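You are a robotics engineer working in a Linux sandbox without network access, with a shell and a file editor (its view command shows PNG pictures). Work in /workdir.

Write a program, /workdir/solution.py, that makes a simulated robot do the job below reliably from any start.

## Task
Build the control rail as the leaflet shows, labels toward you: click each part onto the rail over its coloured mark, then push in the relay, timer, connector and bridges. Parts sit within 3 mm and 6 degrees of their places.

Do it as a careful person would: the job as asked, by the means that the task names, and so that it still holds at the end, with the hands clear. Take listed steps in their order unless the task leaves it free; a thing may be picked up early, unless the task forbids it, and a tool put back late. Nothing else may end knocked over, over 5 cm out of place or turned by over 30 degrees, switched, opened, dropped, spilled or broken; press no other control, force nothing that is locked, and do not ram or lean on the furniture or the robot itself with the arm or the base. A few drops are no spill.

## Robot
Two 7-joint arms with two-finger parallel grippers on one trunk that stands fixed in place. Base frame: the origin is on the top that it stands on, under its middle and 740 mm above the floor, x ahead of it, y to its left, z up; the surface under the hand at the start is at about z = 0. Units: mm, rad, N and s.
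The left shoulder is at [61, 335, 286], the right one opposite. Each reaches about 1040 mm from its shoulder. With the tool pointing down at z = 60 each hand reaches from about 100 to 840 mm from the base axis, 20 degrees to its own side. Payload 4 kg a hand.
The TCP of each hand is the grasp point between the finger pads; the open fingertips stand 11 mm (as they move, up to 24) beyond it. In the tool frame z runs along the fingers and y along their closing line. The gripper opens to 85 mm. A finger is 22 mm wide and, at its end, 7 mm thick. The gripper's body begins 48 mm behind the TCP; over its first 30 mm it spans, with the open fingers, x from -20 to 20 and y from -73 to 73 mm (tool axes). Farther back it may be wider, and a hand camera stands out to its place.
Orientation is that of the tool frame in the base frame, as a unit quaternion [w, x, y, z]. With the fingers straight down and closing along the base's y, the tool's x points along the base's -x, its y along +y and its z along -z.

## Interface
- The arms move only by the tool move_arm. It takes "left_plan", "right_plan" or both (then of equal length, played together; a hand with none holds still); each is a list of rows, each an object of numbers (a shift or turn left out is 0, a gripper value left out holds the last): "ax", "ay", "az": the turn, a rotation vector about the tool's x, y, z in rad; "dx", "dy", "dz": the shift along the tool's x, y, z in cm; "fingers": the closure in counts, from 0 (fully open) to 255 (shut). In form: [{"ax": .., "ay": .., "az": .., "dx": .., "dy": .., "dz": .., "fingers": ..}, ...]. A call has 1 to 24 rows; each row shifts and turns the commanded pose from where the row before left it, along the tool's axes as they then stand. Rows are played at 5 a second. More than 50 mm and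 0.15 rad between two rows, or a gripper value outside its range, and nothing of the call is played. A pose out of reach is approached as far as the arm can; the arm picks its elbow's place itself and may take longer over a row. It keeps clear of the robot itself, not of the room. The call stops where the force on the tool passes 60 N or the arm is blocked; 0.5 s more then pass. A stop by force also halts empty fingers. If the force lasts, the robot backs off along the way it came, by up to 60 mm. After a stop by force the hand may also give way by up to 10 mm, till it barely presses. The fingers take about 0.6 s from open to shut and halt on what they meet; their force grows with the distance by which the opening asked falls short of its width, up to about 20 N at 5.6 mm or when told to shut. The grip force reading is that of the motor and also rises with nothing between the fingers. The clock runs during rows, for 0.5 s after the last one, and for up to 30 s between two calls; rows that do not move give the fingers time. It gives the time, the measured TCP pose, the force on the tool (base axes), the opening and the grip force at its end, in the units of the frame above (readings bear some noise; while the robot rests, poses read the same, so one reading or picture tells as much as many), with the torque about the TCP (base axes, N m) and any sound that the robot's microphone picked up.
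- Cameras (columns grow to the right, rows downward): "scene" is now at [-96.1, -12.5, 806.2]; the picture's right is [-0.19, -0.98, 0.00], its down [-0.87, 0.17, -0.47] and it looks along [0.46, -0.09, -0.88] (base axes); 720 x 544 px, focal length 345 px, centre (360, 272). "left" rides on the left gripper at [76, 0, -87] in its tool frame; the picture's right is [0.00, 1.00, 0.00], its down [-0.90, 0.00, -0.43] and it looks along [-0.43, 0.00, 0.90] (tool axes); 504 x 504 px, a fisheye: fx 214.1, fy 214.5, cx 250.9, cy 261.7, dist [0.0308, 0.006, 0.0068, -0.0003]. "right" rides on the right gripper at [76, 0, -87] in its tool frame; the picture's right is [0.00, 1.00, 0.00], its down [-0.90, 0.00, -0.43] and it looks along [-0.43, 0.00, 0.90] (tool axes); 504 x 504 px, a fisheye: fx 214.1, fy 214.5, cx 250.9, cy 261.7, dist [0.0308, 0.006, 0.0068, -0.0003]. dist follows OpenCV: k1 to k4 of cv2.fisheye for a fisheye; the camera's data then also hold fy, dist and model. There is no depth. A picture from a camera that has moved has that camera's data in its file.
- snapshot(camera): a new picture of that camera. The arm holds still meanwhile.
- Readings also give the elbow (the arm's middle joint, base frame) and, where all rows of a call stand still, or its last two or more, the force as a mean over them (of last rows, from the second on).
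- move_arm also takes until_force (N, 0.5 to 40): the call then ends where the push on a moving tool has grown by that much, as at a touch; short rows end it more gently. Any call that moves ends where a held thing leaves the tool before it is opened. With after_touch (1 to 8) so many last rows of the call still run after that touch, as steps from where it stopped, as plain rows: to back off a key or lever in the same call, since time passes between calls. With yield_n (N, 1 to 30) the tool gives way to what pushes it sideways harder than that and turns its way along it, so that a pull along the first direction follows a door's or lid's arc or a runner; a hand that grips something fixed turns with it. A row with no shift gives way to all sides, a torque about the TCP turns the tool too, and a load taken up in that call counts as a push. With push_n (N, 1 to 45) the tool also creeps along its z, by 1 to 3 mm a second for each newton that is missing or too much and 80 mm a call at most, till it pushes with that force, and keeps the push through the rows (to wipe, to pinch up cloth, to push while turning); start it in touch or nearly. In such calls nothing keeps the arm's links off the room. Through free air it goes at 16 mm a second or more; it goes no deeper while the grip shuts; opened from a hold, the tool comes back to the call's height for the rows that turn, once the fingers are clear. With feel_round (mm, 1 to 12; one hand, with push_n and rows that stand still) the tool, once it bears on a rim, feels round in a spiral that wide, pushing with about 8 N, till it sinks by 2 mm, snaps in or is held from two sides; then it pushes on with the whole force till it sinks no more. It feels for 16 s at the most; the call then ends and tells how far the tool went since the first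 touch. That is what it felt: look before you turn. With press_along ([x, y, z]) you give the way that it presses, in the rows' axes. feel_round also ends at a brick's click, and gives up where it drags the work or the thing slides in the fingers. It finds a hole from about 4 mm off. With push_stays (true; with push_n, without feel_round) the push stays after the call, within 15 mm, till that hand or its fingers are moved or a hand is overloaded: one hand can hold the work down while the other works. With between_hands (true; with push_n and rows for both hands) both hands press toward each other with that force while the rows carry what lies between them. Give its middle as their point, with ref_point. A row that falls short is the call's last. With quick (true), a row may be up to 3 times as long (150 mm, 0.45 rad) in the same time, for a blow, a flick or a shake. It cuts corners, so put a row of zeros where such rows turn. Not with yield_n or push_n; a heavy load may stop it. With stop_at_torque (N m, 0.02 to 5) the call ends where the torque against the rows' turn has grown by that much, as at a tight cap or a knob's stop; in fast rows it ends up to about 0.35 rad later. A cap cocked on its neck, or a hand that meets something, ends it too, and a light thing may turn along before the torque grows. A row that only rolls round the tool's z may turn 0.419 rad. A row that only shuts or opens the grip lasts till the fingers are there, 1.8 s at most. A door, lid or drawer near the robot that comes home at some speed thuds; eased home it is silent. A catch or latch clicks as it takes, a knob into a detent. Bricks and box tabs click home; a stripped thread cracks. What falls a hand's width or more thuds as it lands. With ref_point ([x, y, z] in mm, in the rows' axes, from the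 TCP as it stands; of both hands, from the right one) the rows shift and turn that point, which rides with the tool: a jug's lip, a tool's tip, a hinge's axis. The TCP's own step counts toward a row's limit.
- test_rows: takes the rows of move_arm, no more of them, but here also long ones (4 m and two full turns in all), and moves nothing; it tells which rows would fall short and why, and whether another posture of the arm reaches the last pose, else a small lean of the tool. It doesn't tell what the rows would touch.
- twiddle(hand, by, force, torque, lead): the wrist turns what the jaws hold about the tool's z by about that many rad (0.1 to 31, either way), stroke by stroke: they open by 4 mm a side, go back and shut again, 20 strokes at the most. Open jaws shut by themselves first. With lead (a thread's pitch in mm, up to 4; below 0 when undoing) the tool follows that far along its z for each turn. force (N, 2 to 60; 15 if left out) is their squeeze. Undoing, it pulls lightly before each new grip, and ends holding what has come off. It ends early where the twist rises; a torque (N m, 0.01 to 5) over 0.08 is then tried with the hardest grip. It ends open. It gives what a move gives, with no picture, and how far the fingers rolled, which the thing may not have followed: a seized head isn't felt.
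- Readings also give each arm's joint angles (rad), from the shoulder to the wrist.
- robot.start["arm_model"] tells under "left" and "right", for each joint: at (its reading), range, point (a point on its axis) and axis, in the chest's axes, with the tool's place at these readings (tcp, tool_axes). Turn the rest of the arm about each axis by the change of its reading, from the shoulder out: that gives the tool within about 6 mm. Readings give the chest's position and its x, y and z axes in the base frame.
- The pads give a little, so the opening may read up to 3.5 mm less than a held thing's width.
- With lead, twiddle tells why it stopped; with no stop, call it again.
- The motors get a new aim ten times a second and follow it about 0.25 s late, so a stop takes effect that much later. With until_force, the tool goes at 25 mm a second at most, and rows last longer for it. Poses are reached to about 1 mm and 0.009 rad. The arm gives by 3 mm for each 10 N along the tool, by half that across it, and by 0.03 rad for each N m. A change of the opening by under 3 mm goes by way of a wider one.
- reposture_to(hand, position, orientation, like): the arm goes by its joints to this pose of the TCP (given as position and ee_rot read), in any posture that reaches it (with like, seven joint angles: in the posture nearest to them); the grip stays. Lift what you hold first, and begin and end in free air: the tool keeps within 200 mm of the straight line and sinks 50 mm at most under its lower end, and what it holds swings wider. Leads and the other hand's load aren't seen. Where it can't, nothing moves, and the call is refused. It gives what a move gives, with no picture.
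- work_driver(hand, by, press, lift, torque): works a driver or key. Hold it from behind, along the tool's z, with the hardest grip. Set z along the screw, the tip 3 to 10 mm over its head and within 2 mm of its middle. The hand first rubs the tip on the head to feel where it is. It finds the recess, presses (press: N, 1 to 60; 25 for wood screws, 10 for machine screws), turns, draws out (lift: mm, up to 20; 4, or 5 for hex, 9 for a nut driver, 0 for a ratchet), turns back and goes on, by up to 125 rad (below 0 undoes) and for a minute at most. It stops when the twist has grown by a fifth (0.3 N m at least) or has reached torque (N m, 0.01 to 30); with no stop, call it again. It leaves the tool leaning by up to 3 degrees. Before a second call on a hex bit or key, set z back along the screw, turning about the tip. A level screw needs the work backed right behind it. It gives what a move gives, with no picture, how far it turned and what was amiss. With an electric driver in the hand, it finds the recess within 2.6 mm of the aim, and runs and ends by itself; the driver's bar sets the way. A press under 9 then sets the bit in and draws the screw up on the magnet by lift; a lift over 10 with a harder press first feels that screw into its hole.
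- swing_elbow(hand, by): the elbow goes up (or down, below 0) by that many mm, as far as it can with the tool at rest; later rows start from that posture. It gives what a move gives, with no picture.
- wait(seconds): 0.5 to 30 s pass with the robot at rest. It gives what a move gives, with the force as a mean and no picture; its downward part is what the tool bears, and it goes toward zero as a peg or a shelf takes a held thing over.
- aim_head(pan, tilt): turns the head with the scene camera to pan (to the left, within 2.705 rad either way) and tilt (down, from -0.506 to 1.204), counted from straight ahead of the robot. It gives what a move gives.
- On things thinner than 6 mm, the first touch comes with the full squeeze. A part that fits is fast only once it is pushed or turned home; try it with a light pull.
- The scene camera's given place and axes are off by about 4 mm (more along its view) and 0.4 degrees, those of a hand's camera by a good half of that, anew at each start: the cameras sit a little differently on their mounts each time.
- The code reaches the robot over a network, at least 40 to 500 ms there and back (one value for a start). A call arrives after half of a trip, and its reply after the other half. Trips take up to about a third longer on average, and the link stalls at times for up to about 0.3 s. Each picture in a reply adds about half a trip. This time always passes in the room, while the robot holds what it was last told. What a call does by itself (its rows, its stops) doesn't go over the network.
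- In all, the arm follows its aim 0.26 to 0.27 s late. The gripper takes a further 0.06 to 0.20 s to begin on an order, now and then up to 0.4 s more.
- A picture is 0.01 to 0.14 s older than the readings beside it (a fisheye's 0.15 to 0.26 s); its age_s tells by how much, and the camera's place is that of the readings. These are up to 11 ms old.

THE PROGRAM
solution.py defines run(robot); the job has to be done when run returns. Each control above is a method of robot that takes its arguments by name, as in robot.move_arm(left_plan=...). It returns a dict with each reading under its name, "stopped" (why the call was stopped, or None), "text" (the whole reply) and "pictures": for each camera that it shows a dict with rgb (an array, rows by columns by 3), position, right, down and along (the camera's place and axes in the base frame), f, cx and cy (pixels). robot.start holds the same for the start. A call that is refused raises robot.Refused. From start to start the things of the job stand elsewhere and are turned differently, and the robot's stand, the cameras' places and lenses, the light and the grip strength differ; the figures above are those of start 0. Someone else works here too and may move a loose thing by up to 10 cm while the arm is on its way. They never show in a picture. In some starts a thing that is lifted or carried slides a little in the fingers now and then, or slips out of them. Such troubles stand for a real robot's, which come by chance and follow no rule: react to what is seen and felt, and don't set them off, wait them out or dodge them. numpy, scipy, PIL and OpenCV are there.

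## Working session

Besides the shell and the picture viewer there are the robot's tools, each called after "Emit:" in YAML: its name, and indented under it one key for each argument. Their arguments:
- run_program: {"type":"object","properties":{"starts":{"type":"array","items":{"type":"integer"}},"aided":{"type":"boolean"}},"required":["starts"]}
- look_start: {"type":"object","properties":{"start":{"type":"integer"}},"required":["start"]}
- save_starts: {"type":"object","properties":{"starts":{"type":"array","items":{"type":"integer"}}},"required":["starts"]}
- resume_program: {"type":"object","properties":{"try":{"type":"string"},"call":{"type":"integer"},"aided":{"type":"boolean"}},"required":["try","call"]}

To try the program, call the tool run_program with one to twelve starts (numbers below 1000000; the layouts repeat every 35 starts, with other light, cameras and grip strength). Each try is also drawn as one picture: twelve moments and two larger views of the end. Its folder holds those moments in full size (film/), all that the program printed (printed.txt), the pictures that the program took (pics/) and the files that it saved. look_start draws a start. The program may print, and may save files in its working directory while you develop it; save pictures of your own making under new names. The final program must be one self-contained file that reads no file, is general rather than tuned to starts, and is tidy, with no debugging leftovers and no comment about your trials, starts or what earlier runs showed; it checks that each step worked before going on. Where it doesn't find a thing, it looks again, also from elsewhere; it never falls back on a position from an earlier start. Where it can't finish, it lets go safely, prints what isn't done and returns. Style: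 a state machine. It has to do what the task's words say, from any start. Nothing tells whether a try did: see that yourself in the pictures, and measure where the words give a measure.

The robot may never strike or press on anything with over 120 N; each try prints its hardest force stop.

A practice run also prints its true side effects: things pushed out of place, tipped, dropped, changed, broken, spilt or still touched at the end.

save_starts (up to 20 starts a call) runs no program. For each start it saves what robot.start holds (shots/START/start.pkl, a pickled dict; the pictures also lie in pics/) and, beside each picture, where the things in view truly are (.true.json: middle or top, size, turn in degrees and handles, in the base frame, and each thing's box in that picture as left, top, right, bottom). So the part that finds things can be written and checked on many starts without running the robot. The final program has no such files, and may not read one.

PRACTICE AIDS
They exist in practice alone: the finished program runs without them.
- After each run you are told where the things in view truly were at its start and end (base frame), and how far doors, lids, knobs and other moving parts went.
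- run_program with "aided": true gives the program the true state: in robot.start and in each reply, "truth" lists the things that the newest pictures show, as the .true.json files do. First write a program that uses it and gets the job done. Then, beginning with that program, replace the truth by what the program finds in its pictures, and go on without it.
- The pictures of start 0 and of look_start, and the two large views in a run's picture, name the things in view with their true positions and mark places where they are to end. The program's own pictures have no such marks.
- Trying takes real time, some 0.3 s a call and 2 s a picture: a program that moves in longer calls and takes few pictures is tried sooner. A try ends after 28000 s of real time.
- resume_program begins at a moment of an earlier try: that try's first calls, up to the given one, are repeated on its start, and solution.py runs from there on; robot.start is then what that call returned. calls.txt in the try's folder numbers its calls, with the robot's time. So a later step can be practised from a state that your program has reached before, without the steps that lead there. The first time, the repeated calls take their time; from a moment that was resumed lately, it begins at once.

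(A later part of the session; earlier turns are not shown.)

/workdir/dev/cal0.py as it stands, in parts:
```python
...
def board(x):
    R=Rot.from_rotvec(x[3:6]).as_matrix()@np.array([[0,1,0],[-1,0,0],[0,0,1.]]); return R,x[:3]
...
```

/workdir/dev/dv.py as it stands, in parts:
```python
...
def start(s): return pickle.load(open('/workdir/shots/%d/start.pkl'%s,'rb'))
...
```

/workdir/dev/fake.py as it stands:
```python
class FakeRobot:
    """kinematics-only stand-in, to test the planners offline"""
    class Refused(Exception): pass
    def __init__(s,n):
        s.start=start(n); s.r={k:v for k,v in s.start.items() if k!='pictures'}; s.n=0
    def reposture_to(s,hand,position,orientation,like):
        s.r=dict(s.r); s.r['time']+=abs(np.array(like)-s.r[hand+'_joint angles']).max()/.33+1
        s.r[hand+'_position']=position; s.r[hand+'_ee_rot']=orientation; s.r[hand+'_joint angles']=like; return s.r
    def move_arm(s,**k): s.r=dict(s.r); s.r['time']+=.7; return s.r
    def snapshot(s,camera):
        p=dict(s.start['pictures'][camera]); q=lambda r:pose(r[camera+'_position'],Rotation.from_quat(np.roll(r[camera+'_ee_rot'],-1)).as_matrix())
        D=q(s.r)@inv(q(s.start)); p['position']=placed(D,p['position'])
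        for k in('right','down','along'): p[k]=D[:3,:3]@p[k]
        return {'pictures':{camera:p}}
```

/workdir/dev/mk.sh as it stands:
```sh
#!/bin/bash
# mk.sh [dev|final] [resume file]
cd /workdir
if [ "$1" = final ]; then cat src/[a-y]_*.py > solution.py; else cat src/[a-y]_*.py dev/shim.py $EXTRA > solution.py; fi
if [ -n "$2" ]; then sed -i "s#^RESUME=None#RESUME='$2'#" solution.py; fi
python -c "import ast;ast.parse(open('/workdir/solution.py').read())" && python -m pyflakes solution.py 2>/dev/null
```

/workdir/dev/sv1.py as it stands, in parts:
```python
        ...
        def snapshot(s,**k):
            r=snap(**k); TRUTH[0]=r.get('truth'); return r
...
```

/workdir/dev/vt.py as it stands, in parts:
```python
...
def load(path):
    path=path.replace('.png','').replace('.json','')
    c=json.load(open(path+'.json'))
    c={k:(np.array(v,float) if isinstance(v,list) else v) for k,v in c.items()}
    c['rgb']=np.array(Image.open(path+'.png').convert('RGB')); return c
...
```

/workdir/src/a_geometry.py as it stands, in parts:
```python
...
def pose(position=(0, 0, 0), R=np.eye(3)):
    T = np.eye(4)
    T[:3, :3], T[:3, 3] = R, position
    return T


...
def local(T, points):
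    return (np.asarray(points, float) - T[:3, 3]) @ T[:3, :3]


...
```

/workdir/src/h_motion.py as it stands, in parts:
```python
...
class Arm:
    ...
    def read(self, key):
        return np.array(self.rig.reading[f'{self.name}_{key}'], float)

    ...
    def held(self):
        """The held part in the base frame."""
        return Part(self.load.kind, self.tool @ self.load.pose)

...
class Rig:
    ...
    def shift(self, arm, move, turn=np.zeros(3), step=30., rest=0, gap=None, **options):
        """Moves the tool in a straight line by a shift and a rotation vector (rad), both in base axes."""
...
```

```bash
cd /workdir; dev/L 012_start6 262 279 130;dev/L 012_start6 342 353 150; grep -n "PICK" runs/012_start6/log.txt | sed 's/  */ /g' | head -6
```

```text
 262 398s l 3x[-0.7 -0.5 2.0] [ 309.8 -166.1 49.3] F [ 0.5 0.4 -0.5] g 56.0 23.4 
 263 399s l 3x[-0.7 -0.5 2.0] [ 309.9 -165.2 47.2] F [0.1 0.5 0.3] g 56.0 23.6 
 264 400s l 3x[-0.2 -0.5 2.0] [ 310.1 -165. 45.3] F [ 0.9 0. -0.2] g 56.0 23.7 
 265 401s l 3x[0.0 0.0 2.0] [ 310. -165.9 43.1] F [-0.5 0.3 0.1] g 56.0 24.1 
 266 403s l 3x[-0.7 -0.4 2.0] [ 310.3 -165.3 42.2] F [-0.2 -0.3 -0.4] g 56.0 23.8 
 267 404s l 3x[0.0 0.0 2.0] [ 310.2 -165.1 40.6] F [-1.4 0.3 1.3] g 56.0 23.6 
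 268 405s l 3x[0.0 0.0 2.0] [ 310.2 -165.1 40.6] F [-0.6 0.8 4.3] g 56.0 23.3 
 269 406s l 3x[-0.0 0.0 2.0] [ 310.3 -165.4 37.8] F [-0.5 0.1 2.7] g 56.0 23.9 
 270 408s l 3x[0.0 0.0 2.0] [ 310.4 -165.6 37.8] F [-1.8 2.2 8.2] g 56.0 23.7 
 271 409s l 3x[-0.0 0.0 2.0] [ 310.6 -165.8 37.7] F [-2.1 3.7 11.4] g 56.0 24.4 
 272 410s l 3x[-0.4 0.2 2.0] [ 310.7 -165.9 37.9] F [-1.4 3.3 13.7] g 56.0 23.9 
 273 411s l 3x[-0.3 0.1 2.0] [ 310.7 -166.1 37.9] F [-1.9 4. 17.4] g 56.0 23.3 
 274 412s l 3x[-0.4 0.2 2.0] [ 310.7 -166.3 37.9] F [-2.6 4.7 21. ] g 56.0 24.1 
 275 413s l 1x[-0.4 0.2 -8.3] [ 310.4 -165.5 38. ] F [ 0.8 -2.2 7.3] g 56.0 23.5 
 276 414s l 4x[0.0 -0.0 -3.0] [ 309.9 -165. 37.8] F [ 1.9 -2.6 0.9] g 56.0 23.3 heard: snap
 PRESS teal socket left False snap 1 [ 0. -0.7 -0.3]
 277 416s l 4x[0.1 -0.0 -14.3] [ 309. -164.3 52. ] F [-0.2 -0.5 -0.6] g 56.0 23.5 heard: pop
 view 48 left
 HELD teal socket insert v 48 across -0.0 rot -0.1 slip 0.0/0.3 sup 0.59 true [ 0.5 -0. -0.5] tilt 0
 279 417s l 1x[3.1 -1.6 -0.1] [ 310.8 -166.8 51.8] F [ 0.1 0.2 -0.1] g 56.0 23.3 
 342 491s repo r [-116.4 -137.7 455.1] F [ 0.5 -0.1 0.1] g 85.3 0.0 
 343 494s repo r [-205.9 -86.3 290.6] F [ 0.7 0.7 -0.5] g 85.3 0.1 
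 344 497s repo l [ 176. -302.3 123.1] F [ 0.3 -0.8 -0.5] g 56.0 24.0 
 345 500s l 3x[0.1 0.6 85.7] {'uf': 5} [ 174.4 -303. 67.1] F [-0.8 0. -0.9] g 56.0 24.2 left hand out of reach, approached as far as the arm can: row 
 346 506s l 20x[0.0 0.0 24.0] {'uf': 2.5} [ 176.8 -305.3 57.4] F [-0.7 -0.2 -0.2] g 56.0 23.6 
SETBACK something is in the way of the teal socket
recover teal socket cpu 28
 347 507s l 1x[0.0 0.0 0.0] f255 [ 176.8 -305.3 57.6] F [ 0.8 0.3 -0.8] g 56.0 24.2 
 348 508s l 4x[-0.0 0.0 -22.0] [ 176.6 -305.7 79.2] F [-0.6 -0.4 0.1] g 56.0 23.6 
 349 510s l 4x[-0.0 0.0 -44.3] [ 178.2 -304.4 123. ] F [-0.2 -0.3 -1.1] g 56.0 23.9 
set_down teal socket cpu 28
 350 511s repo r [-205.7 -86.5 290.9] F [-1.1 0.5 0. ] g 85.3 0.1 
 351 513s repo l [ 223.3 -109.5 224.3] F [-0.4 0.1 -0.2] g 56.0 23.5 
 352 515s repo l [190.8 -63. 123.4] F [ 0.2 0. -1.1] g 50.2 2.7 heard: thud
SETBACK the teal socket has slipped from the grip
recover teal socket cpu 28
 353 516s l 1x[0.0 0.0 0.0] f255 [190.8 -63. 123.2] F [-0.4 -0.1 0.1] g 0.1 19.8 stopped in row 1 (left hand): the held thing left the tool; the comma
84: PICK [ 539. -523. 28.] up 0 right carry tip [-0. 0. 32.] w 56 71 lean 0 cost 1.8 seen 0.60 324
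135: PICK [ 391. -607. 31.] up 0 right carry tip [ 5. 0. 43.] w 36 51 lean 0 cost 2.2 seen 0.53 127
177: PICK [160. 148. 31.] up 0 right carry tip [ 5. 0. 43.] w 36 51 lean 0 cost 2.1 seen 0.58 131
228: PICK [ 159. -411. 14.] up 0 right set_down tip [-4.5 0. 7.3] w 56 71 lean 30 cost 5.3 seen 0.69 367
255: PICK [158. 149. 14.] up 0 right carry tip [-3. 0. 4.] w 56 71 lean 0 cost 2.2 seen 0.65 332
306: PICK [ 428. -235. 14.] up 0 left carry tip [ 3. -0. 4.] w 56 71 lean 0 cost 1.9 seen 0.68 496
```

```bash
cd /workdir; grep -c REFUSED <(dev/L 012_start6 0 270); sed -n '267,271p' runs/012_start6/calls.txt
cat > dev/exlib.py <<'E'
import numpy as np
from scipy.spatial.transform import Rotation
class X:
    def __init__(s,robot,H): s.robot=robot; s.r=robot.start; s.H=H; s.LOG=open('log.txt','w'); s.heard=''
    def __getitem__(s,k): return np.array(s.r[s.H+'_'+k],float)
    def log(s,*a): print(*a,file=s.LOG,flush=True)
    def mv(s,d=(0,0,0),t=(0,0,0),rest=3,tag='',n=1,f=None,quiet=False,**kw):
        R=Rotation.from_quat(np.roll(s['ee_rot'],-1)).as_matrix()
        row=dict(zip(('dx','dy','dz','ax','ay','az'),np.r_[R.T@np.array(d,float)/10/n,R.T@np.radians(t)/n].tolist()))
        if f is not None: row['fingers']=f
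        r=s.r=s.robot.move_arm(**{s.H+'_plan':[row]*n+[{'dz':0.}]*rest},**kw)
        s.heard=' '.join(l[7:] for l in r['text'].split('\n') if l.startswith('heard'))
        if not quiet or s.heard: s.log(tag,np.round(d,1),t if any(t) else '',s['position'],s['force'],s.heard.upper(),r['stopped'] or '')
        return s.heard
E
cat > dev/ex7.py <<'E'
def run(robot):
    x=X(robot,'left'); mv=x.mv
    mv(tag='hold',rest=10); mv(tag='hold',rest=10)
    def pull(tag):
        z=x['position'][2]
        for i in range(30):
            h=mv((0,0,1),tag=tag,quiet=True); F=x['force'][2]
            if h or x['position'][2]>z+3: break
            last=(x['position'],x['force'])
        x.log(tag,'before',last)
    def down(tag,n=8):
        for i in range(25):
            if mv((0,0,-.7),tag=tag,quiet=True): return True
            if x['force'][2]>n: x.log(tag,'no snap',x['position'],x['force']); return False
    for i in range(8):
        if mv((0,-.5,0),tag='along'): break
    for i in range(8):
        if x.heard or mv((-.4,0,0),tag='across'): break
    pull('pull')
    for dy in (-1,-2,-3,-4,-6,-10,-20):
        p=x['position']
        mv((310.1-p[0],-165.2+dy-p[1],44-p[2]),tag='goto',quiet=True); p=x['position']; mv((310.1-p[0],-165.2+dy-p[1],0),tag='goto',quiet=True)
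        down('down%d'%dy); pull('pull%d'%dy)
    p=x['position']; mv((310.1-p[0],0,44-p[2]),tag='goto')
    down('down')
    for i in range(10): mv((0,-.5,0),tag='slide')
E
cat dev/exlib.py dev/ex7.py > solution.py
```

```text
0
267 403.8 s move_arm
268 405.0 s move_arm
269 406.3 s move_arm
270 407.5 s move_arm
271 408.7 s move_arm
```

Emit:
resume_program:
  try: "012_start6"
  call: 269

```text
start 6: the program ran to its end; ended at 718 s after 221 calls; force stops 0; side effects: rail socket teal is still touched; picture: runs/014_start6/film.png
truly, at the start (base frame, mm): red bridge middle [446.0, -31.0, 5.0], turned -166.0 degrees; red bridge middle [515.0, 216.0, 5.0], turned 62.0 degrees; blue bridge middle [105.0, 86.0, 5.0], turned 169.0 degrees; power supply middle [539.0, -523.0, 28.0], turned -175.0 degrees; circuit breaker middle [391.0, -607.0, 32.0], turned 74.0 degrees; black relay socket middle [159.0, -410.0, 14.0], turned 5.0 degrees; teal timer socket middle [428.0, -236.0, 14.0], turned -15.0 degrees; grey rail terminal middle [139.0, -136.0, 23.0], turned 87.0 degrees; grey rail terminal middle [249.0, 274.0, 23.0], turned -68.0 degrees; grey rail terminal middle [174.0, 32.0, 23.0], turned -165.0 degrees; grey rail terminal middle [398.0, 258.0, 23.0], turned -38.0 degrees; blue rail terminal middle [429.0, -126.0, 23.0], turned -111.0 degrees; blue rail terminal middle [217.0, 191.0, 23.0], turned 29.0 degrees; green rail terminal middle [556.0, 133.0, 23.0], turned -40.0 degrees; green rail terminal middle [200.0, -141.0, 23.0], turned 153.0 degrees; end stop middle [412.0, -78.0, 19.0], turned 96.0 degrees
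truly, at the end (base frame, mm): red bridge middle [446.0, -31.0, 5.0], turned -166.0 degrees; red bridge middle [515.0, 216.0, 5.0], turned 62.0 degrees; blue bridge middle [105.0, 86.0, 5.0], turned 169.0 degrees; power supply middle [310.0, -88.0, 42.0], turned -90.0 degrees; circuit breaker middle [310.0, -118.0, 45.0], turned -90.0 degrees; black relay socket middle [310.0, -139.0, 28.0], turned 90.0 degrees; teal timer socket middle [311.0, -188.0, 27.0], turned 90.0 degrees; grey rail terminal middle [139.0, -136.0, 23.0], turned 87.0 degrees; grey rail terminal middle [249.0, 274.0, 23.0], turned -68.0 degrees; grey rail terminal middle [174.0, 32.0, 23.0], turned -165.0 degrees; grey rail terminal middle [398.0, 258.0, 23.0], turned -38.0 degrees; blue rail terminal middle [429.0, -126.0, 23.0], turned -111.0 degrees; blue rail terminal middle [217.0, 191.0, 23.0], turned 29.0 degrees; green rail terminal middle [556.0, 133.0, 23.0], turned -40.0 degrees; green rail terminal middle [200.0, -141.0, 23.0], turned 153.0 degrees; end stop middle [412.0, -78.0, 19.0], turned 96.0 degrees
```

```bash
cd /workdir; cat runs/014_start6/log.txt | sed 's/array//g; s/  */ /g' | cut -c1-110
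```

```text
hold [0 0 0] [ 310.1 -165.3 37.5] [ 1.3 -2.5 2.8] 
hold [0 0 0] [ 310.1 -165.3 37.5] [ 1.3 -1.3 3. ] 
along [ 0. -0.5 0. ] [ 310.1 -165.3 37.5] [-0.1 -0.3 2.2] 
along [ 0. -0.5 0. ] [ 310.1 -165.4 37.5] [-0.4 2.6 5. ] 
along [ 0. -0.5 0. ] [ 310.3 -166.7 37.6] [0.4 1.9 4.8] POP 
pull before (([ 309.9, -166.2, 40.2]), ([ 0.2, 0.3, -0.8]))
down-1 no snap [ 310.7 -166. 37.3] [-2.4 2. 8.5]
pull-1 [0 0 1] [ 310.2 -165.1 37.6] [-2.9 -0.3 0. ] SNAP 
pull-1 before (([ 310.5, -165.5, 37.5]), ([-2.6, -1.3, 1.8]))
goto [-0.1 -2.1 6.4] [ 312.8 -168.3 45.6] [-0.3 0. 0.7] POP 
down-2 no snap [ 309.7 -167.2 37.4] [2.2 2.8 8.3]
pull-2 before (([ 309.7, -166.7, 39.8]), ([ 3.3, 0.3, -1.1]))
down-3 no snap [ 310.5 -168.3 37.5] [-1.5 0.8 9.3]
pull-3 before (([ 310.5, -167.9, 40.3]), ([-0.3, 0.8, 0.6]))
down-4 no snap [ 310.2 -170.9 37.5] [ 0.1 2.7 10.2]
pull-4 before (([ 310.4, -170.3, 40.1]), ([0.2, 0.3, 0.5]))
down-6 no snap [ 310.7 -171.3 37.5] [-2.7 1. 10.1]
pull-6 before (([ 310.7, -171.2, 40.4]), ([-2. , 0.6, -0.3]))
down-10 no snap [ 310.2 -175.6 37.4] [-1.4 4.1 10.4]
pull-10 before (([ 309.7, -174.8, 40.2]), ([ 2.2, 1.2, -1. ]))
down-20 no snap [ 309.8 -187.1 37.3] [0. 2.8 8.4]
pull-20 before (([ 309.8, -186.5, 39.5]), ([-0.1, -0.3, 0.2]))
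goto [0.2 0. 2.8] [ 310. -186.5 44. ] [-0.4 -0.2 -0.3] 
down no snap [ 309.9 -187.5 37.4] [-0.2 1.6 10.3]
slide [ 0. -0.5 0. ] [ 309.9 -187.6 37.4] [-0.4 1.5 10. ] 
slide [ 0. -0.5 0. ] [ 310.1 -187.8 37.5] [-1.2 3.3 11.5] 
slide [ 0. -0.5 0. ] [ 310.2 -188.1 37.5] [-2.1 3.3 10.5] 
slide [ 0. -0.5 0. ] [ 310.3 -188.3 37.5] [-1.5 2.7 10.5] 
slide [ 0. -0.5 0. ] [ 310.4 -189.1 37.6] [-1.4 3.2 9.9] 
slide [ 0. -0.5 0. ] [ 310.5 -189.4 37.6] [-0.1 3. 8.9] 
slide [ 0. -0.5 0. ] [ 310.5 -189.9 37.5] [-1.6 4. 9.8] 
slide [ 0. -0.5 0. ] [ 310.5 -190.3 37.5] [-2.4 5.3 12.1] 
slide [ 0. -0.5 0. ] [ 310.4 -190.8 37.4] [-1.5 5. 11. ] 
slide [ 0. -0.5 0. ] [ 310.4 -191.2 37.4] [-0.2 4.1 10.9] 
```

```bash
cd /workdir; ls runs/012_start1/s*.pkl | head -4; cat > dev/exp_zone.py <<'E'

Job.step=property(lambda s:5)
Job.goal=property(lambda s:s.bench.board.pose@pose((MARKS[5],0,SEAT)))
def release(s):
    rig,arm=s.rig,s.arm; B=s.bench.board.pose; ax=B[:3,0]; ay=B[:3,1]
    OUT=open('zone.txt','w',buffering=1)
    P=lambda:local(B,arm.held.pose[:3,3])
    def mv(d,tag):
        a=P(); r=rig.shift(arm,d,rest=1); h=' '.join(l[7:] for l in r['text'].split('\n') if l.startswith('heard'))
        if h: print(tag,h,a,P(),B[:3,:3].T@arm.read('force'),file=OUT)
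        return h
    print('start',P(),file=OUT)
    def slide(to):
        sg=np.sign(to-P()[0])
        for i in range(300):
            mv(ax*sg*.35-ay*P()[1]*.2,'+' if sg>0 else '-')
            if (to-P()[0])*sg<0: break
    slide(MARKS[5]+17); slide(MARKS[5]-17)
    for k in range(3): slide(MARKS[5]+4); slide(MARKS[5]-4)
    slide(MARKS[5]-.3)
    for i in range(14):
        h=mv(UP*.8,'pull'); print('  ',P(),arm.read('force'),file=OUT)
        if h: break
    return None
release.__name__='release'; Job.release=release
E
S=$(ls runs/012_start1/s*.pkl | head -1); EXTRA=dev/exp_zone.py dev/mk.sh dev /workdir/$S; grep -c REFUSED <(dev/L 012_start1 0 90)
```

```text
runs/012_start1/s0071.pkl
runs/012_start1/s0083.pkl
runs/012_start1/s0107.pkl
runs/012_start1/s0120.pkl
0
```

Emit:
resume_program:
  try: "012_start1"
  call: 71
  aided: true

```text
start 1: the program crashed; ended at 150 s after 0 calls; force stops 0; side effects: none; picture: runs/015_start1/film.png
truly, at the start (base frame, mm): red bridge middle [528.0, 210.0, 5.0], turned 169.0 degrees; red bridge middle [166.0, -113.0, 5.0], turned 56.0 degrees; blue bridge middle [641.0, 181.0, 5.0], turned 85.0 degrees; power supply middle [423.0, -115.0, 28.0], turned 157.0 degrees; circuit breaker middle [161.0, -243.0, 32.0], turned 4.0 degrees; black relay socket middle [205.0, -380.0, 14.0], turned -20.0 degrees; teal timer socket middle [362.0, -545.0, 14.0], turned 14.0 degrees; grey rail terminal middle [111.0, 77.0, 23.0], turned 45.0 degrees; grey rail terminal middle [199.0, 65.0, 23.0], turned 103.0 degrees; grey rail terminal middle [475.0, 189.0, 23.0], turned -139.0 degrees; grey rail terminal middle [404.0, 17.0, 23.0], turned 160.0 degrees; blue rail terminal middle [471.0, 366.0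, 23.0], turned 147.0 degrees; blue rail terminal middle [409.0, 353.0, 23.0], turned 58.0 degrees; green rail terminal middle [180.0, 140.0, 23.0], turned 12.0 degrees; green rail terminal middle [89.0, 142.0, 23.0], turned 170.0 degrees; end stop middle [152.0, 280.0, 19.0], turned 31.0 degrees
truly, at the end (base frame, mm): red bridge middle [528.0, 210.0, 5.0], turned 169.0 degrees; red bridge middle [166.0, -113.0, 5.0], turned 56.0 degrees; blue bridge middle [641.0, 181.0, 5.0], turned 85.0 degrees; power supply middle [423.0, -115.0, 28.0], turned 157.0 degrees; circuit breaker middle [161.0, -243.0, 32.0], turned 4.0 degrees; black relay socket middle [205.0, -380.0, 14.0], turned -20.0 degrees; teal timer socket middle [362.0, -545.0, 14.0], turned 14.0 degrees; grey rail terminal middle [111.0, 77.0, 23.0], turned 45.0 degrees; grey rail terminal middle [199.0, 65.0, 23.0], turned 103.0 degrees; grey rail terminal middle [475.0, 189.0, 23.0], turned -139.0 degrees; grey rail terminal middle [404.0, 17.0, 23.0], turned 160.0 degrees; blue rail terminal middle [471.0, 366.0, 23.0], turned 147.0 degrees; blue rail terminal middle [409.0, 353.0, 23.0], turned 58.0 degrees; green rail terminal middle [180.0, 140.0, 23.0], turned 12.0 degrees; green rail terminal middle [89.0, 142.0, 23.0], turned 170.0 degrees; end stop middle [152.0, 280.0, 19.0], turned 31.0 degrees
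Traceback (most recent call last):
  File "solution.py", line 2253, in run
    import copy; f=copy.copy(j.lookout.field); f.arm=None; f.bodies=[]; f.__class__=View
                                               ^^^^^
AttributeError: 'NoneType' object has no attribute 'arm' and no __dict__ for setting new attributes
```

```bash
cd /workdir; sed -i '/import copy; f=copy.copy/d' dev/shim.py; EXTRA=dev/exp_zone.py dev/mk.sh dev /workdir/runs/012_start1/s0071.pkl
```

```text
(no output)
```

Emit:
resume_program:
  try: "012_start1"
  call: 71

```text
start 1: the program ran to its end; ended at 731 s after 426 calls; force stops 0; side effects: rail terminal is still touched; picture: runs/016_start1/film.png
truly, at the start (base frame, mm): red bridge middle [528.0, 210.0, 5.0], turned 169.0 degrees; red bridge middle [166.0, -113.0, 5.0], turned 56.0 degrees; blue bridge middle [641.0, 181.0, 5.0], turned 85.0 degrees; power supply middle [423.0, -115.0, 28.0], turned 157.0 degrees; circuit breaker middle [161.0, -243.0, 32.0], turned 4.0 degrees; black relay socket middle [205.0, -380.0, 14.0], turned -20.0 degrees; teal timer socket middle [362.0, -545.0, 14.0], turned 14.0 degrees; grey rail terminal middle [111.0, 77.0, 23.0], turned 45.0 degrees; grey rail terminal middle [199.0, 65.0, 23.0], turned 103.0 degrees; grey rail terminal middle [475.0, 189.0, 23.0], turned -139.0 degrees; grey rail terminal middle [404.0, 17.0, 23.0], turned 160.0 degrees; blue rail terminal middle [471.0, 366.0, 23.0], turned 147.0 degrees; blue rail terminal middle [409.0, 353.0, 23.0], turned 58.0 degrees; green rail terminal middle [180.0, 140.0, 23.0], turned 12.0 degrees; green rail terminal middle [89.0, 142.0, 23.0], turned 170.0 degrees; end stop middle [152.0, 280.0, 19.0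], turned 31.0 degrees
truly, at the end (base frame, mm): red bridge middle [528.0, 210.0, 5.0], turned 169.0 degrees; red bridge middle [166.0, -113.0, 5.0], turned 56.0 degrees; blue bridge middle [641.0, 181.0, 5.0], turned 85.0 degrees; power supply middle [423.0, -115.0, 28.0], turned 157.0 degrees; circuit breaker middle [161.0, -243.0, 32.0], turned 4.0 degrees; black relay socket middle [205.0, -380.0, 14.0], turned -20.0 degrees; teal timer socket middle [362.0, -545.0, 14.0], turned 14.0 degrees; grey rail terminal middle [111.0, 77.0, 23.0], turned 45.0 degrees; grey rail terminal middle [199.0, 65.0, 23.0], turned 103.0 degrees; grey rail terminal middle [312.0, -89.0, 49.0], turned -90.0 degrees; grey rail terminal middle [404.0, 17.0, 23.0], turned 160.0 degrees; blue rail terminal middle [471.0, 366.0, 23.0], turned 147.0 degrees; blue rail terminal middle [409.0, 353.0, 23.0], turned 58.0 degrees; green rail terminal middle [180.0, 140.0, 23.0], turned 12.0 degrees; green rail terminal middle [89.0, 142.0, 23.0], turned 170.0 degrees; end stop middle [152.0, 280.0, 19.0], turned 31.0 degrees
sim 731 s, cpu 6 s, calls 497, views 4
```

```bash
cd /workdir; cat runs/016_start1/zone.txt; grep -n -B8 PRESS runs/016_start1/log.txt | sed 's/  */ /g' | cut -c1-110; dev/L 016_start1 100 112 120
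```

```text
start [15.59 -1.21 13.69]
- pop [34.21 -0.46 13.25] [31.96  1.02 16.86] [ 0.72 -3.2   1.  ]
   [15.63  0.23 14.78] [-0.6 -1.1 -0.1]
   [15.53  0.23 15.78] [-0.3  0.1 -0.6]
   [15.53  0.23 16.68] [-0.7  0.5 -0.2]
   [15.23  0.02 17.58] [0.1 0.5 0.1]
   [15.63 -0.07 18.28] [ 0.5  0.5 -0.6]
   [15.53 -0.07 18.28] [-0.6 -0.3 -0.1]
   [15.52  1.13 20.38] [-0.2  0.9  0.3]
   [15.62  1.13 21.28] [ 0.   0.6 -0.2]
   [15.52  1.03 21.18] [ 0.4 -1.  -0.2]
   [15.52  1.03 22.18] [-0.2  0.  -0.4]
   [15.62  0.73 22.88] [-0.1  0.2  0.1]
   [15.42  0.93 23.88] [ 0.7  0.7 -0.1]
   [15.62  0.93 24.78] [ 0.  -0.4 -0.3]
   [15.72  0.93 25.48] [ 0.1  0.  -1.3]
33- 96 196s move l 3x[-0.4 0.2 2.0] [311.2 -94.3 80.6] F [-0.2 0.7 0. ] g 36.0 23.8 
34- 97 198s move l 3x[0.0 -0.0 2.0] [311. -94. 78.3] F [-0.2 0. 0.1] g 36.0 24.0 
35- 98 199s move l 3x[0.0 -0.0 2.0] [311. -94.1 76.1] F [ 0.5 -0.1 0.4] g 36.0 23.7 
36- 99 201s move l 3x[0.0 -0.0 2.0] [311. -94.3 75.3] F [-0.1 -0.6 -0.1] g 36.0 23.6 
37- 100 202s move l 3x[0.0 -0.0 2.0] [310.6 -94.1 72.2] F [-2.3 0.8 0.3] g 36.0 23.8 
38- 101 204s move l 3x[0.0 -0.0 2.0] [310.3 -93.9 71.3] F [-2.5 0.7 2.7] g 36.0 23.6 
39- 102 206s move l 3x[-0.0 -0.0 2.0] [310.1 -93.6 70.2] F [-2.7 2.7 5.4] g 36.0 23.7 heard: snap
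40- 103 207s move l 1x[-0.3 0.2 -2.4] [310.1 -93.6 70.2] F [-2.7 1.7 1.1] g 36.0 23.6 
41: PRESS grey terminal left True snap 1 [-0.2 -1. 0. ]
 100 202s l 3x[0.0 -0.0 2.0] [310.6 -94.1 72.2] F [-2.3 0.8 0.3] g 36.0 23.8 
 101 204s l 3x[0.0 -0.0 2.0] [310.3 -93.9 71.3] F [-2.5 0.7 2.7] g 36.0 23.6 
 102 206s l 3x[-0.0 -0.0 2.0] [310.1 -93.6 70.2] F [-2.7 2.7 5.4] g 36.0 23.7 heard: snap
 103 207s l 1x[-0.3 0.2 -2.4] [310.1 -93.6 70.2] F [-2.7 1.7 1.1] g 36.0 23.6 
 PRESS grey terminal left True snap 1 [-0.2 -1. 0. ]
release grey terminal cpu 5
 104 208s l 2x[0.4 -0.2 -0.0] [310.1 -93.6 70.2] F [-2.3 1.8 0.9] g 36.0 23.8 
 105 209s l 2x[0.4 -0.2 -0.0] [310.1 -93.6 70.2] F [-1.7 1.6 -1.5] g 36.0 23.2 
 106 211s l 2x[0.4 -0.2 -0.0] [310.1 -93.6 70.2] F [-2.3 0.5 -0.9] g 36.0 24.3 
 107 212s l 2x[0.4 -0.2 -0.0] [310.1 -93.6 70.2] F [-2.1 4. -0.3] g 36.0 23.8 
 108 213s l 2x[0.4 -0.2 -0.0] [310.2 -93.6 70.2] F [-3.7 4.2 1.7] g 36.0 23.9 
 109 215s l 2x[0.4 -0.2 -0.0] [310.2 -93.6 70.2] F [-3.4 3.6 0.6] g 36.0 23.6 
 110 216s l 2x[0.4 -0.2 -0.0] [310.2 -93.7 70.2] F [-3.6 5.6 1.4] g 36.0 24.4 
 111 217s l 2x[0.4 -0.2 -0.0] [310.2 -93.7 70.2] F [-3.7 4.5 0.2] g 36.0 23.5 
 112 219s l 2x[0.4 -0.2 -0.0] [310.2 -93.7 70.2] F [-5.5 8.5 2.4] g 36.0 24.2 
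```

```bash
cd /workdir; dev/L 016_start1 112 200 120 | awk 'NR%5==0 || /heard/' | cut -d' ' -f2,7-; grep -B6 -A3 "heard: pop" runs/016_start1/log.txt | sed 's/  */ /g' | cut -c1-110
```

```text
116 -0.0] [310.2 -93.9 70.2] F [-5.9 9. 2.3] g 36.0 23.6 
121 -0.0] [310.2 -94.1 70.1] F [-9.4 11.1 4.2] g 36.0 23.9 
126 -0.0] [310.9 -95.2 69.9] F [-6.8 13.2 5.1] g 36.0 23.9 
131 -0.0] [311.5 -96.2 69.9] F [-7.8 13.5 6.1] g 36.0 23.2 
136 -0.0] [312.3 -98.4 69.7] F [-6.1 14.5 4.6] g 36.0 24.0 
141 -0.0] [ 313.1 -100.7 69.8] F [-3.5 12.1 1.5] g 36.0 23.9 
146 -0.0] [ 313.1 -100.7 69.7] F [-2.9 13.9 4.1] g 36.0 22.9 
151 -0.0] [ 313.3 -103. 69.6] F [ 2. 12.6 1. ] g 36.0 23.6 
156 -0.0] [ 312.1 -105.4 69.8] F [ 3.9 10. 0.6] g 36.0 23.6 
161 -0.0] [ 311.8 -106.4 69.6] F [ 3.8 10.4 -1.1] g 36.0 23.8 
166 -0.0] [ 311. -108.7 69.4] F [ 5.8 10.2 0.5] g 36.0 23.9 
171 -0.0] [ 310.7 -109.7 69.6] F [ 3.2 10.4 0. ] g 36.0 23.8 
176 0.0] [ 309.9 -112.4 69.6] F [3.1 8. 0. ] g 36.0 24.2 
181 0.0] [ 310. -112.3 69.6] F [0.8 5.4 0.8] g 36.0 23.8 
186 0.0] [ 310. -112.2 69.6] F [ 0.8 2.5 -2.8] g 36.0 23.2 
191 0.0] [ 310. -112.1 69.6] F [ 1.6 2.9 -5.8] g 36.0 24.0 
196 -0.0] [ 310. -112. 69.6] F [-2.7 0.4 -5.1] g 36.0 23.8 
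 203 340s move l 2x[-0.3 -0.2 -0.0] [ 310.1 -111.9 69.7] F [-4. -2.9 -5.7] g 36.0 23.9 
 204 341s move l 2x[-0.3 -0.2 -0.0] [ 310.1 -111.9 69.7] F [-3.5 -2.1 -7.5] g 36.0 24.2 
 205 343s move l 2x[-0.3 -0.2 -0.0] [ 310.2 -111.9 69.7] F [-4.2 -1.9 -6.7] g 36.0 23.9 
 206 344s move l 2x[-0.3 -0.1 -0.0] [ 310.2 -111.8 69.7] F [-4.9 -3.4 -6.9] g 36.0 23.5 
 207 345s move l 2x[-0.3 -0.2 -0.0] [ 310.4 -111.6 69.8] F [-3.4 -5.5 -6.8] g 36.0 24.0 
 208 347s move l 2x[-0.3 -0.1 -0.0] [ 310.5 -111.5 69.8] F [-3.6 -5. -7.6] g 36.0 24.2 
 209 348s move l 2x[-0.3 -0.1 -0.0] [ 312.4 -109.5 73.4] F [-3.2 -0.7 1. ] g 36.0 23.9 heard: pop
 210 349s move l 2x[-0.4 0.2 -0.0] [ 312.5 -109.4 73.7] F [-4.1 -0.1 1.3] g 36.0 23.6 
 211 351s move l 2x[-0.4 0.3 -0.0] [ 312.4 -108.9 73.9] F [-3.4 -1.7 2. ] g 36.0 23.9 
 212 352s move l 2x[-0.4 0.2 -0.0] [ 312.4 -108.5 74. ] F [-3. -0.6 0.7] g 36.0 23.8 
```

```bash
cd /workdir; cat > /tmp/t2.py <<'E'
exec(open('/workdir/dev/dv.py').read())
for s in (1,4,7,9,11,15,17):
    fs=sorted(glob.glob(f'/workdir/runs/012_start{s}/v*.pkl'))
    for f in fs[::-1]:
        c=pickle.load(open(f,'rb')); B=c['job']['board']
        T=sorted([t for t in c['truth'] if 'centre' in t and abs(t['centre'][0]-B[0,3])<8 and 25<t['centre'][2]<50],key=lambda t:-t['centre'][1])
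        if len(T)==13: break
    y=np.array([t['centre'][1] for t in T]); cy=np.mean(y+MARKS)
    print(s,B[:3,3].round(1),'c %.1f'%cy,(cy-y-MARKS).round(1),[t['tilt'] for t in T])
    L=open(f'/workdir/runs/012_start{s}/log.txt').read().split('\n')
    print('      tool',[float(l.split('tool')[1].split()[0]) for l in L if 'FIT' in l][:13]); print('      seen',[float(l.split('seen')[1].split()[0]) for l in L if 'FIT' in l][:13])
E
python /tmp/t2.py
```

```text
1 [310.6 -75.6   0. ] c -74.8 [-0.4  0.2  0.8  0.4 -0.  -0.4  0.2 -0.2  0.4 -0.  -0.4  0.2 -0.2] [0, 0, 1, 0, 0, 0, 0, 0, 0, 0, 0, 0, 0]
      tool [-0.0, 1.1, 1.3, 0.9, -0.0, -1.0, -0.5, -0.8, 0.2, 1.0, -0.3, -0.4, -1.4]
      seen [0.2, 0.2, 1.1, 1.9, 0.4, -0.2, -0.2, -0.2, -0.1, 0.0, -0.1, 0.1, -0.4]
4 [310.4 125.8   0. ] c 125.4 [-0.2  0.4 -0.  -0.4  0.2 -0.2  0.4 -0.  -0.4  0.2 -0.2  0.4 -0. ] [0, 0, 0, 0, 0, 0, 0, 0, 0, 0, 0, 0, 0]
      tool [-0.3, 1.0, 0.7, -1.1, 0.2, -0.1, -0.5, 1.5, 0.8, -0.6, 0.1, 0.1, -1.5]
      seen [0.1, 0.4, -0.4, -0.4, -0.1, 0.2, 0.0, 0.4, -0.2, 0.1, -0.2, -0.1, -0.7]
7 [ 310.2 -175.1    0. ] c -175.1 [ 0.3 -0.1  0.5  0.1 -0.3  0.3 -0.1 -0.5  0.1 -0.3  0.3 -0.1 -0.5] [0, 0, 0, 0, 0, 0, 0, 0, 0, 0, 0, 0, 0]
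      tool [-0.7, -0.3, 1.8, 1.6, 0.6, -0.5, -0.2, -0.1, -0.2, -0.5, -0.0, -0.3, -0.1]
      seen [-0.1, 0.3, 1.4, 1.6, 0.3, -0.1, -0.3, -0.4, -0.3, -0.2, -0.1, -0.3, -0.1]
9 [308.9 -75.1   0. ] c -74.7 [-0.3  0.3 -0.1 -0.5  0.1 -0.3  0.3 -0.1  0.5  0.1 -0.3  0.3 -0.1] [0, 0, 0, 0, 0, 0, 0, 0, 0, 0, 0, 0, 0]
      tool [1.2, -0.4, 1.2, -0.4, -0.3, -0.1, -1.0, 0.4, 0.7, 0.8, 0.1, 1.0, 0.2]
      seen [-0.1, 0.1, -0.7, -0.6, 0.0, 0.1, 0.1, -0.2, -0.0, 0.3, -0.1, 0.2, 0.1]
11 [ 309.8 -174.7    0. ] c -174.6 [-0.2  0.4 -0.  -0.4  0.2 -0.2  0.4 -0.  -0.4  0.2 -0.2  0.4 -0. ] [0, 0, 0, 2, 0, 0, 0, 0, 0, 0, 0, 0, 0]
      tool [0.5, -0.2, 0.3, 0.1, 0.4, -0.3, -0.4, 0.4, -0.7, 0.6, 0.1, -0.1, -0.1]
      seen [-0.2, -0.1, -0.8, 0.7, -0.0, -0.1, -0.3, -0.4, -0.5, 0.4, -0.2, -0.1, 0.1]
15 [309.5 -75.    0. ] c -74.8 [-0.4  0.2 -0.2  0.4  0.  -0.4  0.2 -0.2  0.4  0.  -0.4  0.2 -0.2] [0, 0, 1, 0, 0, 0, 0, 0, 0, 0, 0, 0, 0]
      tool [-0.2, 0.4, -0.3, 0.9, -0.4, 0.2, -0.3, -0.1, -0.3, -0.3, -0.1, 0.9, -0.7]
      seen [-0.4, 0.0, -0.8, 0.8, -0.3, -0.1, -0.2, -0.6, -0.3, -0.1, -0.0, -0.1, -0.3]
17 [308.8 -74.5   0. ] c -74.8 [-0.4  0.2 -0.2  0.4  0.  -0.4  0.2 -0.2  0.4  0.  -0.4  0.2 -0.2] [0, 0, 1, 1, 0, 0, 0, 0, 0, 0, 0, 0, 0]
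      tool [-0.2, -0.0, 0.4, -0.0, -0.6, -0.8, -1.0, -0.0, 0.2, -0.5, -0.2, 0.2, 0.3]
      seen [0.1, -0.1, 0.7, 0.5, -0.3, -0.2, -0.4, -0.7, -0.3, -0.3, -0.2, 0.2, -0.5]
```

```bash
cd /workdir; cat > /tmp/t3.py <<'E'
import pickle,glob,sys
for s in (1,11,15,17):
  last=None; out=[]
  for f in sorted(glob.glob(f'/workdir/runs/012_start{s}/v*.pkl')):
    c=pickle.load(open(f,'rb'))
    T=[t for t in c['truth'] or [] if 'socket' in t['name'] and abs(t['centre'][0]-310)<3 and t['centre'][2]<30 and t['centre'][2]>25]
    x=' '.join('%s%d/%d/%d/t%d/y%d'%(t['name'][:2],*t['centre'],t['tilt'],t['yaw']) for t in T)
    if x!=last and x: out.append('%d %s %d: %s'%(c['call'],c['state'],len(c['job']['fitted']),x)); last=x
  print(s,*out[:9],sep='\n   ')
E
python /tmp/t3.py; dev/L 012_start1 0 570 | grep -c REFUSED
cat > dev/ex8.py <<'E'
def run(robot):
    x=X(robot,'right'); mv=x.mv
    x.log(robot.start['text'][-200:])
    mv(tag='hold',rest=5)
    z=x['position'][2]
    for i in range(8):
        mv((0,0,.7),tag='pull')
        if x['force'][2]<-4 or x['position'][2]>z+2: break
    for i in range(14):
        if mv((0,0,-.7),tag='down') or x['force'][2]>3: break
    mv(f=147,tag='open'); mv((0,0,45),n=3,tag='up'); mv(f=255,tag='shut'); mv(t=(0,0,90 if x['joint angles'][6]>0 else -90),n=12,tag='turn')
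    for y in (-165,-152.4,-140,-127.6,-115.2,-102.8,-90.4,-78):
        for k in range(2): p=x['position']; mv((310-p[0],y-p[1],90-p[2]),n=2,quiet=True)
        for i in range(12):
            mv((0,0,-2),quiet=True,tag='press %d'%y)
            if x['force'][2]>8: break
        x.log(y,x['position'],x['force']); mv((0,0,12),quiet=True,tag='lift')
E
cat dev/exlib.py dev/ex8.py > solution.py
```

```text
1
   198 verify 3: bl310/-39/28/t0/y90
   238 verify 4: bl310/-39/28/t2/y90 te310/-62/28/t0/y90
   272 verify 5: bl310/-39/28/t2/y90 te310/-61/28/t0/y90
   598 approach 13: bl310/-39/28/t3/y90 te310/-61/28/t0/y90
   678 verify 14: bl310/-39/28/t1/y90 te310/-61/28/t0/y90
   903 verify 18: bl311/-39/28/t1/y90 te310/-61/28/t0/y90
11
   204 verify 3: bl310/-138/28/t0/y-90
   262 verify 4: bl310/-138/28/t0/y-90 te310/-161/28/t0/y-89
   300 verify 5: bl310/-138/28/t0/y-90 te310/-161/28/t0/y-90
   335 verify 6: bl310/-138/28/t0/y-90 te310/-160/28/t0/y-90
   371 verify 7: bl310/-138/28/t0/y-90 te310/-161/28/t0/y-90
   410 verify 8: bl310/-138/28/t0/y-90 te310/-160/28/t0/y-90
   674 verify 15: bl310/-138/28/t0/y-90 te310/-160/28/t2/y-90
   906 hand_over 18: te310/-160/28/t2/y-90
   911 carry 18: bl310/-138/28/t0/y-90 te310/-160/28/t2/y-90
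15
   190 verify 3: bl310/-38/28/t0/y-90
   230 verify 4: bl310/-38/28/t0/y-90 te310/-61/28/t0/y-90
   631 verify 14: bl310/-38/28/t2/y-90 te310/-61/28/t0/y-90
   828 verify 17: bl310/-38/28/t1/y-90 te310/-61/28/t0/y-90
17
   188 verify 3: bl310/-39/28/t0/y-89
   227 verify 4: bl310/-39/28/t0/y-89 te310/-61/28/t1/y-90
   263 verify 5: bl310/-39/28/t0/y-89 te310/-61/28/t0/y-90
   298 verify 6: bl310/-38/28/t1/y-89 te310/-61/28/t1/y-90
   333 verify 7: bl310/-38/28/t1/y-89 te310/-61/28/t0/y-90
   473 verify 11: bl310/-39/28/t1/y-89 te310/-61/28/t0/y-90
   629 verify 14: bl310/-39/28/t1/y-90 te310/-61/28/t0/y-90
   669 insert 14: bl310/-39/28/t0/y-90 te310/-61/28/t0/y-90
   685 verify 15: bl310/-38/28/t1/y-90 te310/-61/28/t2/y-90
0
```

Emit:
resume_program:
  try: "012_start1"
  call: 567

```text
start 1: the program ran to its end; ended at 1153 s after 77 calls; force stops 0; side effects: none; picture: runs/017_start1/film.png
truly, at the start (base frame, mm): red bridge middle [528.0, 210.0, 5.0], turned 169.0 degrees; red bridge middle [166.0, -113.0, 5.0], turned 56.0 degrees; blue bridge middle [641.0, 181.0, 5.0], turned 85.0 degrees; power supply middle [423.0, -115.0, 28.0], turned 157.0 degrees; circuit breaker middle [161.0, -243.0, 32.0], turned 4.0 degrees; black relay socket middle [205.0, -380.0, 14.0], turned -20.0 degrees; teal timer socket middle [362.0, -545.0, 14.0], turned 14.0 degrees; grey rail terminal middle [111.0, 77.0, 23.0], turned 45.0 degrees; grey rail terminal middle [199.0, 65.0, 23.0], turned 103.0 degrees; grey rail terminal middle [475.0, 189.0, 23.0], turned -139.0 degrees; grey rail terminal middle [404.0, 17.0, 23.0], turned 160.0 degrees; blue rail terminal middle [471.0, 366.0, 23.0], turned 147.0 degrees; blue rail terminal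 middle [409.0, 353.0, 23.0], turned 58.0 degrees; green rail terminal middle [180.0, 140.0, 23.0], turned 12.0 degrees; green rail terminal middle [89.0, 142.0, 23.0], turned 170.0 degrees; end stop middle [152.0, 280.0, 19.0], turned 31.0 degrees
truly, at the end (base frame, mm): red bridge middle [528.0, 210.0, 5.0], turned 169.0 degrees; red bridge middle [166.0, -113.0, 5.0], turned 56.0 degrees; blue bridge middle [641.0, 181.0, 5.0], turned 85.0 degrees; power supply middle [310.0, 12.0, 42.0], turned -90.0 degrees; circuit breaker middle [310.0, -18.0, 45.0], turned -90.0 degrees; black relay socket middle [310.0, -39.0, 29.0], turned 90.0 degrees; teal timer socket middle [310.0, -61.0, 28.0], turned 90.0 degrees; grey rail terminal middle [310.0, -115.0, 37.0], turned -90.0 degrees; grey rail terminal middle [310.0, -78.0, 37.0], turned 90.0 degrees; grey rail terminal middle [310.0, -103.0, 37.0], turned -89.0 degrees; grey rail terminal middle [310.0, -90.0, 37.0], turned 91.0 degrees; blue rail terminal middle [310.0, -128.0, 37.0], turned 90.0 degrees; blue rail terminal middle [310.0, -140.0, 37.0], turned -90.0 degrees; green rail terminal middle [310.0, -152.0, 37.0], turned -90.0 degrees; green rail terminal middle [310.0, -165.0, 37.0], turned 90.0 degrees; end stop middle [310.0, -176.0, 33.0], turned -90.0 degrees
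```

```bash
cd /workdir; cat runs/017_start1/log.txt | sed 's/array//g; s/  */ /g' | cut -c1-110
```

```text
2.0]
right joints allow a turn about the tool's z of: [2.269, -6.283]
chest position: [-0.0, 0.1, 285.9]
chest axes: [[1.0, 0.0, 0.0], [0.0, 1.0, 0.0], [0.0, 0.0, 1.0]]
head pan, tilt: [-0.103, 1.143]
hold [0 0 0] [ 310.5 -184.6 59.5] [0.2 1.6 1.3] 
pull [0. 0. 0.7] [ 310.5 -184.5 59.5] [ 0.2 0.7 -3.8] 
pull [0. 0. 0.7] [ 310.5 -184.5 59.5] [ 0.6 0.6 -2.9] 
pull [0. 0. 0.7] [ 310.5 -184.6 59.5] [-0.5 2.5 -6.7] 
down [ 0. 0. -0.7] [ 310.5 -184.6 59.5] [-1.4 3.5 -3.8] 
down [ 0. 0. -0.7] [ 310.5 -184.6 59.5] [-1.9 2.3 -0.2] 
down [ 0. 0. -0.7] [ 310.5 -184.6 59.5] [-2.9 3.1 2.9] 
down [ 0. 0. -0.7] [ 310.5 -184.6 59.5] [-3.3 3.8 2.5] 
down [ 0. 0. -0.7] [ 310.5 -184.6 59.4] [-0.9 1.6 4.4] 
open [0 0 0] [ 310.5 -184.5 59.4] [0.7 1. 0.1] 
up [ 0 0 45] [ 311.4 -184.9 101.7] [-0.2 1.1 0.5] 
shut [0 0 0] [ 311.3 -184.9 101.6] [-0.6 -0.5 0.3] 
turn [0 0 0] (0, 0, -90) [ 310.5 -185.6 102.7] [ 0.2 -1. 0.7] 
-165 [ 310.7 -164.1 83.7] [-1.2 -1.2 9.2]
-152.4 [ 311. -151.3 83.7] [-1.3 -2.2 12. ]
-140 [ 309.6 -140.4 83.5] [-1.9 -2.9 12.5]
-127.6 [ 310.1 -127.9 83.5] [-1. -0.9 8.4]
press -115 [ 0 0 -2] [ 310.7 -114.9 83.7] [-0.7 -0.9 5.6] SNAP 
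-115.2 [ 310.8 -115.2 83.7] [-1.7 -1.2 10. ]
-102.8 [ 310.1 -102.7 83.7] [-0.8 -0.7 8.1]
press -90 [ 0 0 -2] [310.1 -90.9 83.6] [-1.8 -0.3 7.2] SNAP, SNAP 
-90.4 [310.3 -90.8 83.6] [-1.7 -1.7 10.9]
-78 [310.9 -76.7 83.5] [-0.7 -1.4 8.2]
```

```bash
cd /workdir; cat > dev/ex9.py <<'E'
def run(robot):
    x=X(robot,'right'); mv=x.mv
    x.log([l for l in robot.start['text'].split('\n') if 'heard' in l], list(robot.start))
    def tr(r):
        T=sorted([t for t in r['truth'] if 'centre' in t and abs(t['centre'][0]-310)<8 and 25<t['centre'][2]<50],key=lambda t:-t['centre'][1])
        x.log(' '.join('%s%d/%d/%d/t%d/y%d'%(t['name'][:2],*t['centre'],t['tilt'],t['yaw']) for t in T).replace('310/','').replace('/t0','').replace('/y90','').replace('/y-90',''),[l for l in r['text'].split('\n') if 'heard' in l])
    for i in range(3): tr(robot.snapshot(camera='scene'))
    mv(f=147,tag='open'); 
    for i in range(3): tr(robot.snapshot(camera='scene'))
    mv((0,0,65),n=3,tag='up')
    for i in range(3): tr(robot.snapshot(camera='scene'))
    x.log(robot.snapshot(camera='scene')['text'])
E
cat dev/exlib.py dev/ex9.py > solution.py
```

```text
(no output)
```

Emit:
resume_program:
  try: "012_start1"
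  call: 567
  aided: true

```text
start 1: the program ran to its end; ended at 1023 s after 12 calls; force stops 0; side effects: none; picture: runs/018_start1/film.png
truly, at the start (base frame, mm): red bridge middle [528.0, 210.0, 5.0], turned 169.0 degrees; red bridge middle [166.0, -113.0, 5.0], turned 56.0 degrees; blue bridge middle [641.0, 181.0, 5.0], turned 85.0 degrees; power supply middle [423.0, -115.0, 28.0], turned 157.0 degrees; circuit breaker middle [161.0, -243.0, 32.0], turned 4.0 degrees; black relay socket middle [205.0, -380.0, 14.0], turned -20.0 degrees; teal timer socket middle [362.0, -545.0, 14.0], turned 14.0 degrees; grey rail terminal middle [111.0, 77.0, 23.0], turned 45.0 degrees; grey rail terminal middle [199.0, 65.0, 23.0], turned 103.0 degrees; grey rail terminal middle [475.0, 189.0, 23.0], turned -139.0 degrees; grey rail terminal middle [404.0, 17.0, 23.0], turned 160.0 degrees; blue rail terminal middle [471.0, 366.0, 23.0], turned 147.0 degrees; blue rail terminal middle [409.0, 353.0, 23.0], turned 58.0 degrees; green rail terminal middle [180.0, 140.0, 23.0], turned 12.0 degrees; green rail terminal middle [89.0, 142.0, 23.0], turned 170.0 degrees; end stop middle [152.0, 280.0, 19.0], turned 31.0 degrees
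truly, at the end (base frame, mm): red bridge middle [528.0, 210.0, 5.0], turned 169.0 degrees; red bridge middle [166.0, -113.0, 5.0], turned 56.0 degrees; blue bridge middle [641.0, 181.0, 5.0], turned 85.0 degrees; power supply middle [310.0, 12.0, 42.0], turned -90.0 degrees; circuit breaker middle [310.0, -18.0, 45.0], turned -90.0 degrees; black relay socket middle [310.0, -39.0, 29.0], turned 90.0 degrees; teal timer socket middle [310.0, -62.0, 28.0], turned 90.0 degrees; grey rail terminal middle [310.0, -115.0, 38.0], turned -90.0 degrees; grey rail terminal middle [311.0, -79.0, 37.0], turned 90.0 degrees; grey rail terminal middle [310.0, -103.0, 37.0], turned -89.0 degrees; grey rail terminal middle [310.0, -91.0, 38.0], turned 91.0 degrees; blue rail terminal middle [310.0, -127.0, 37.0], turned 90.0 degrees; blue rail terminal middle [310.0, -140.0, 37.0], turned -90.0 degrees; green rail terminal middle [310.0, -152.0, 37.0], turned -90.0 degrees; green rail terminal middle [310.0, -165.0, 37.0], turned 90.0 degrees; end stop middle [310.0, -176.0, 33.0], turned -90.0 degrees
```

```bash
cd /workdir; cat runs/018_start1/log.txt | sed 's/array//g; s/  */ /g' | cut -c1-250
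```

```text
[] ['stopped', 'text', 'time', 'left_position', 'left_ee_rot', 'left_force', 'left_torque', 'left_finger_gap', 'left_grip_force', 'left_joint angles', 'left_elbow', 'right_position', 'right_ee_rot', 'right_force', 'right_torque', 'right_finger_gap', 
po12/42 ci-18/45 bl-39/29/t1 te-62/28 gr311/-79/37 gr-91/38/y91 gr-103/37/y-89 gr-115/38 bl-127/37 bl-140/37 gr-152/37 gr-165/37 en-176/33 []
po12/42 ci-18/45 bl-39/29/t1 te-62/28 gr311/-79/37 gr-91/38/y91 gr-103/37/y-89 gr-115/38 bl-127/37 bl-140/37 gr-152/37 gr-165/37 en-176/33 []
po12/42 ci-18/45 bl-39/29/t1 te-62/28 gr311/-79/37 gr-91/38/y91 gr-103/37/y-89 gr-115/38 bl-127/37 bl-140/37 gr-152/37 gr-165/37 en-176/33 []
open [0 0 0] [ 310.5 -184.6 59.4] [-0.3 0.1 -0.3] 
po12/42 ci-18/45 bl-39/29/t1 te-62/28 gr311/-79/37 gr-91/38/y91 gr-103/37/y-89 gr-115/38 bl-127/37 bl-140/37 gr-152/37 gr-165/37 en-176/33 []
po12/42 ci-18/45 bl-39/29/t1 te-62/28 gr311/-79/37 gr-91/38/y91 gr-103/37/y-89 gr-115/38 bl-127/37 bl-140/37 gr-152/37 gr-165/37 en-176/33 []
po12/42 ci-18/45 bl-39/29/t1 te-62/28 gr311/-79/37 gr-91/38/y91 gr-103/37/y-89 gr-115/38 bl-127/37 bl-140/37 gr-152/37 gr-165/37 en-176/33 []
up [ 0 0 65] [ 308.4 -186.3 124.3] [-0.3 -0.2 0.4] 
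po12/42 ci-18/45 bl-39/29/t1 te-62/28 gr311/-79/37 gr-91/38/y91 gr-103/37/y-89 gr-115/38 bl-127/37 bl-140/37 gr-152/37 gr-165/37 en-176/33 []
po12/42 ci-18/45 bl-39/29/t1 te-62/28 gr311/-79/37 gr-91/38/y91 gr-103/37/y-89 gr-115/38 bl-127/37 bl-140/37 gr-152/37 gr-165/37 en-176/33 []
po12/42 ci-18/45 bl-39/29/t1 te-62/28 gr311/-79/37 gr-91/38/y91 gr-103/37/y-89 gr-115/38 bl-127/37 bl-140/37 gr-152/37 gr-165/37 en-176/33 []
taken
```

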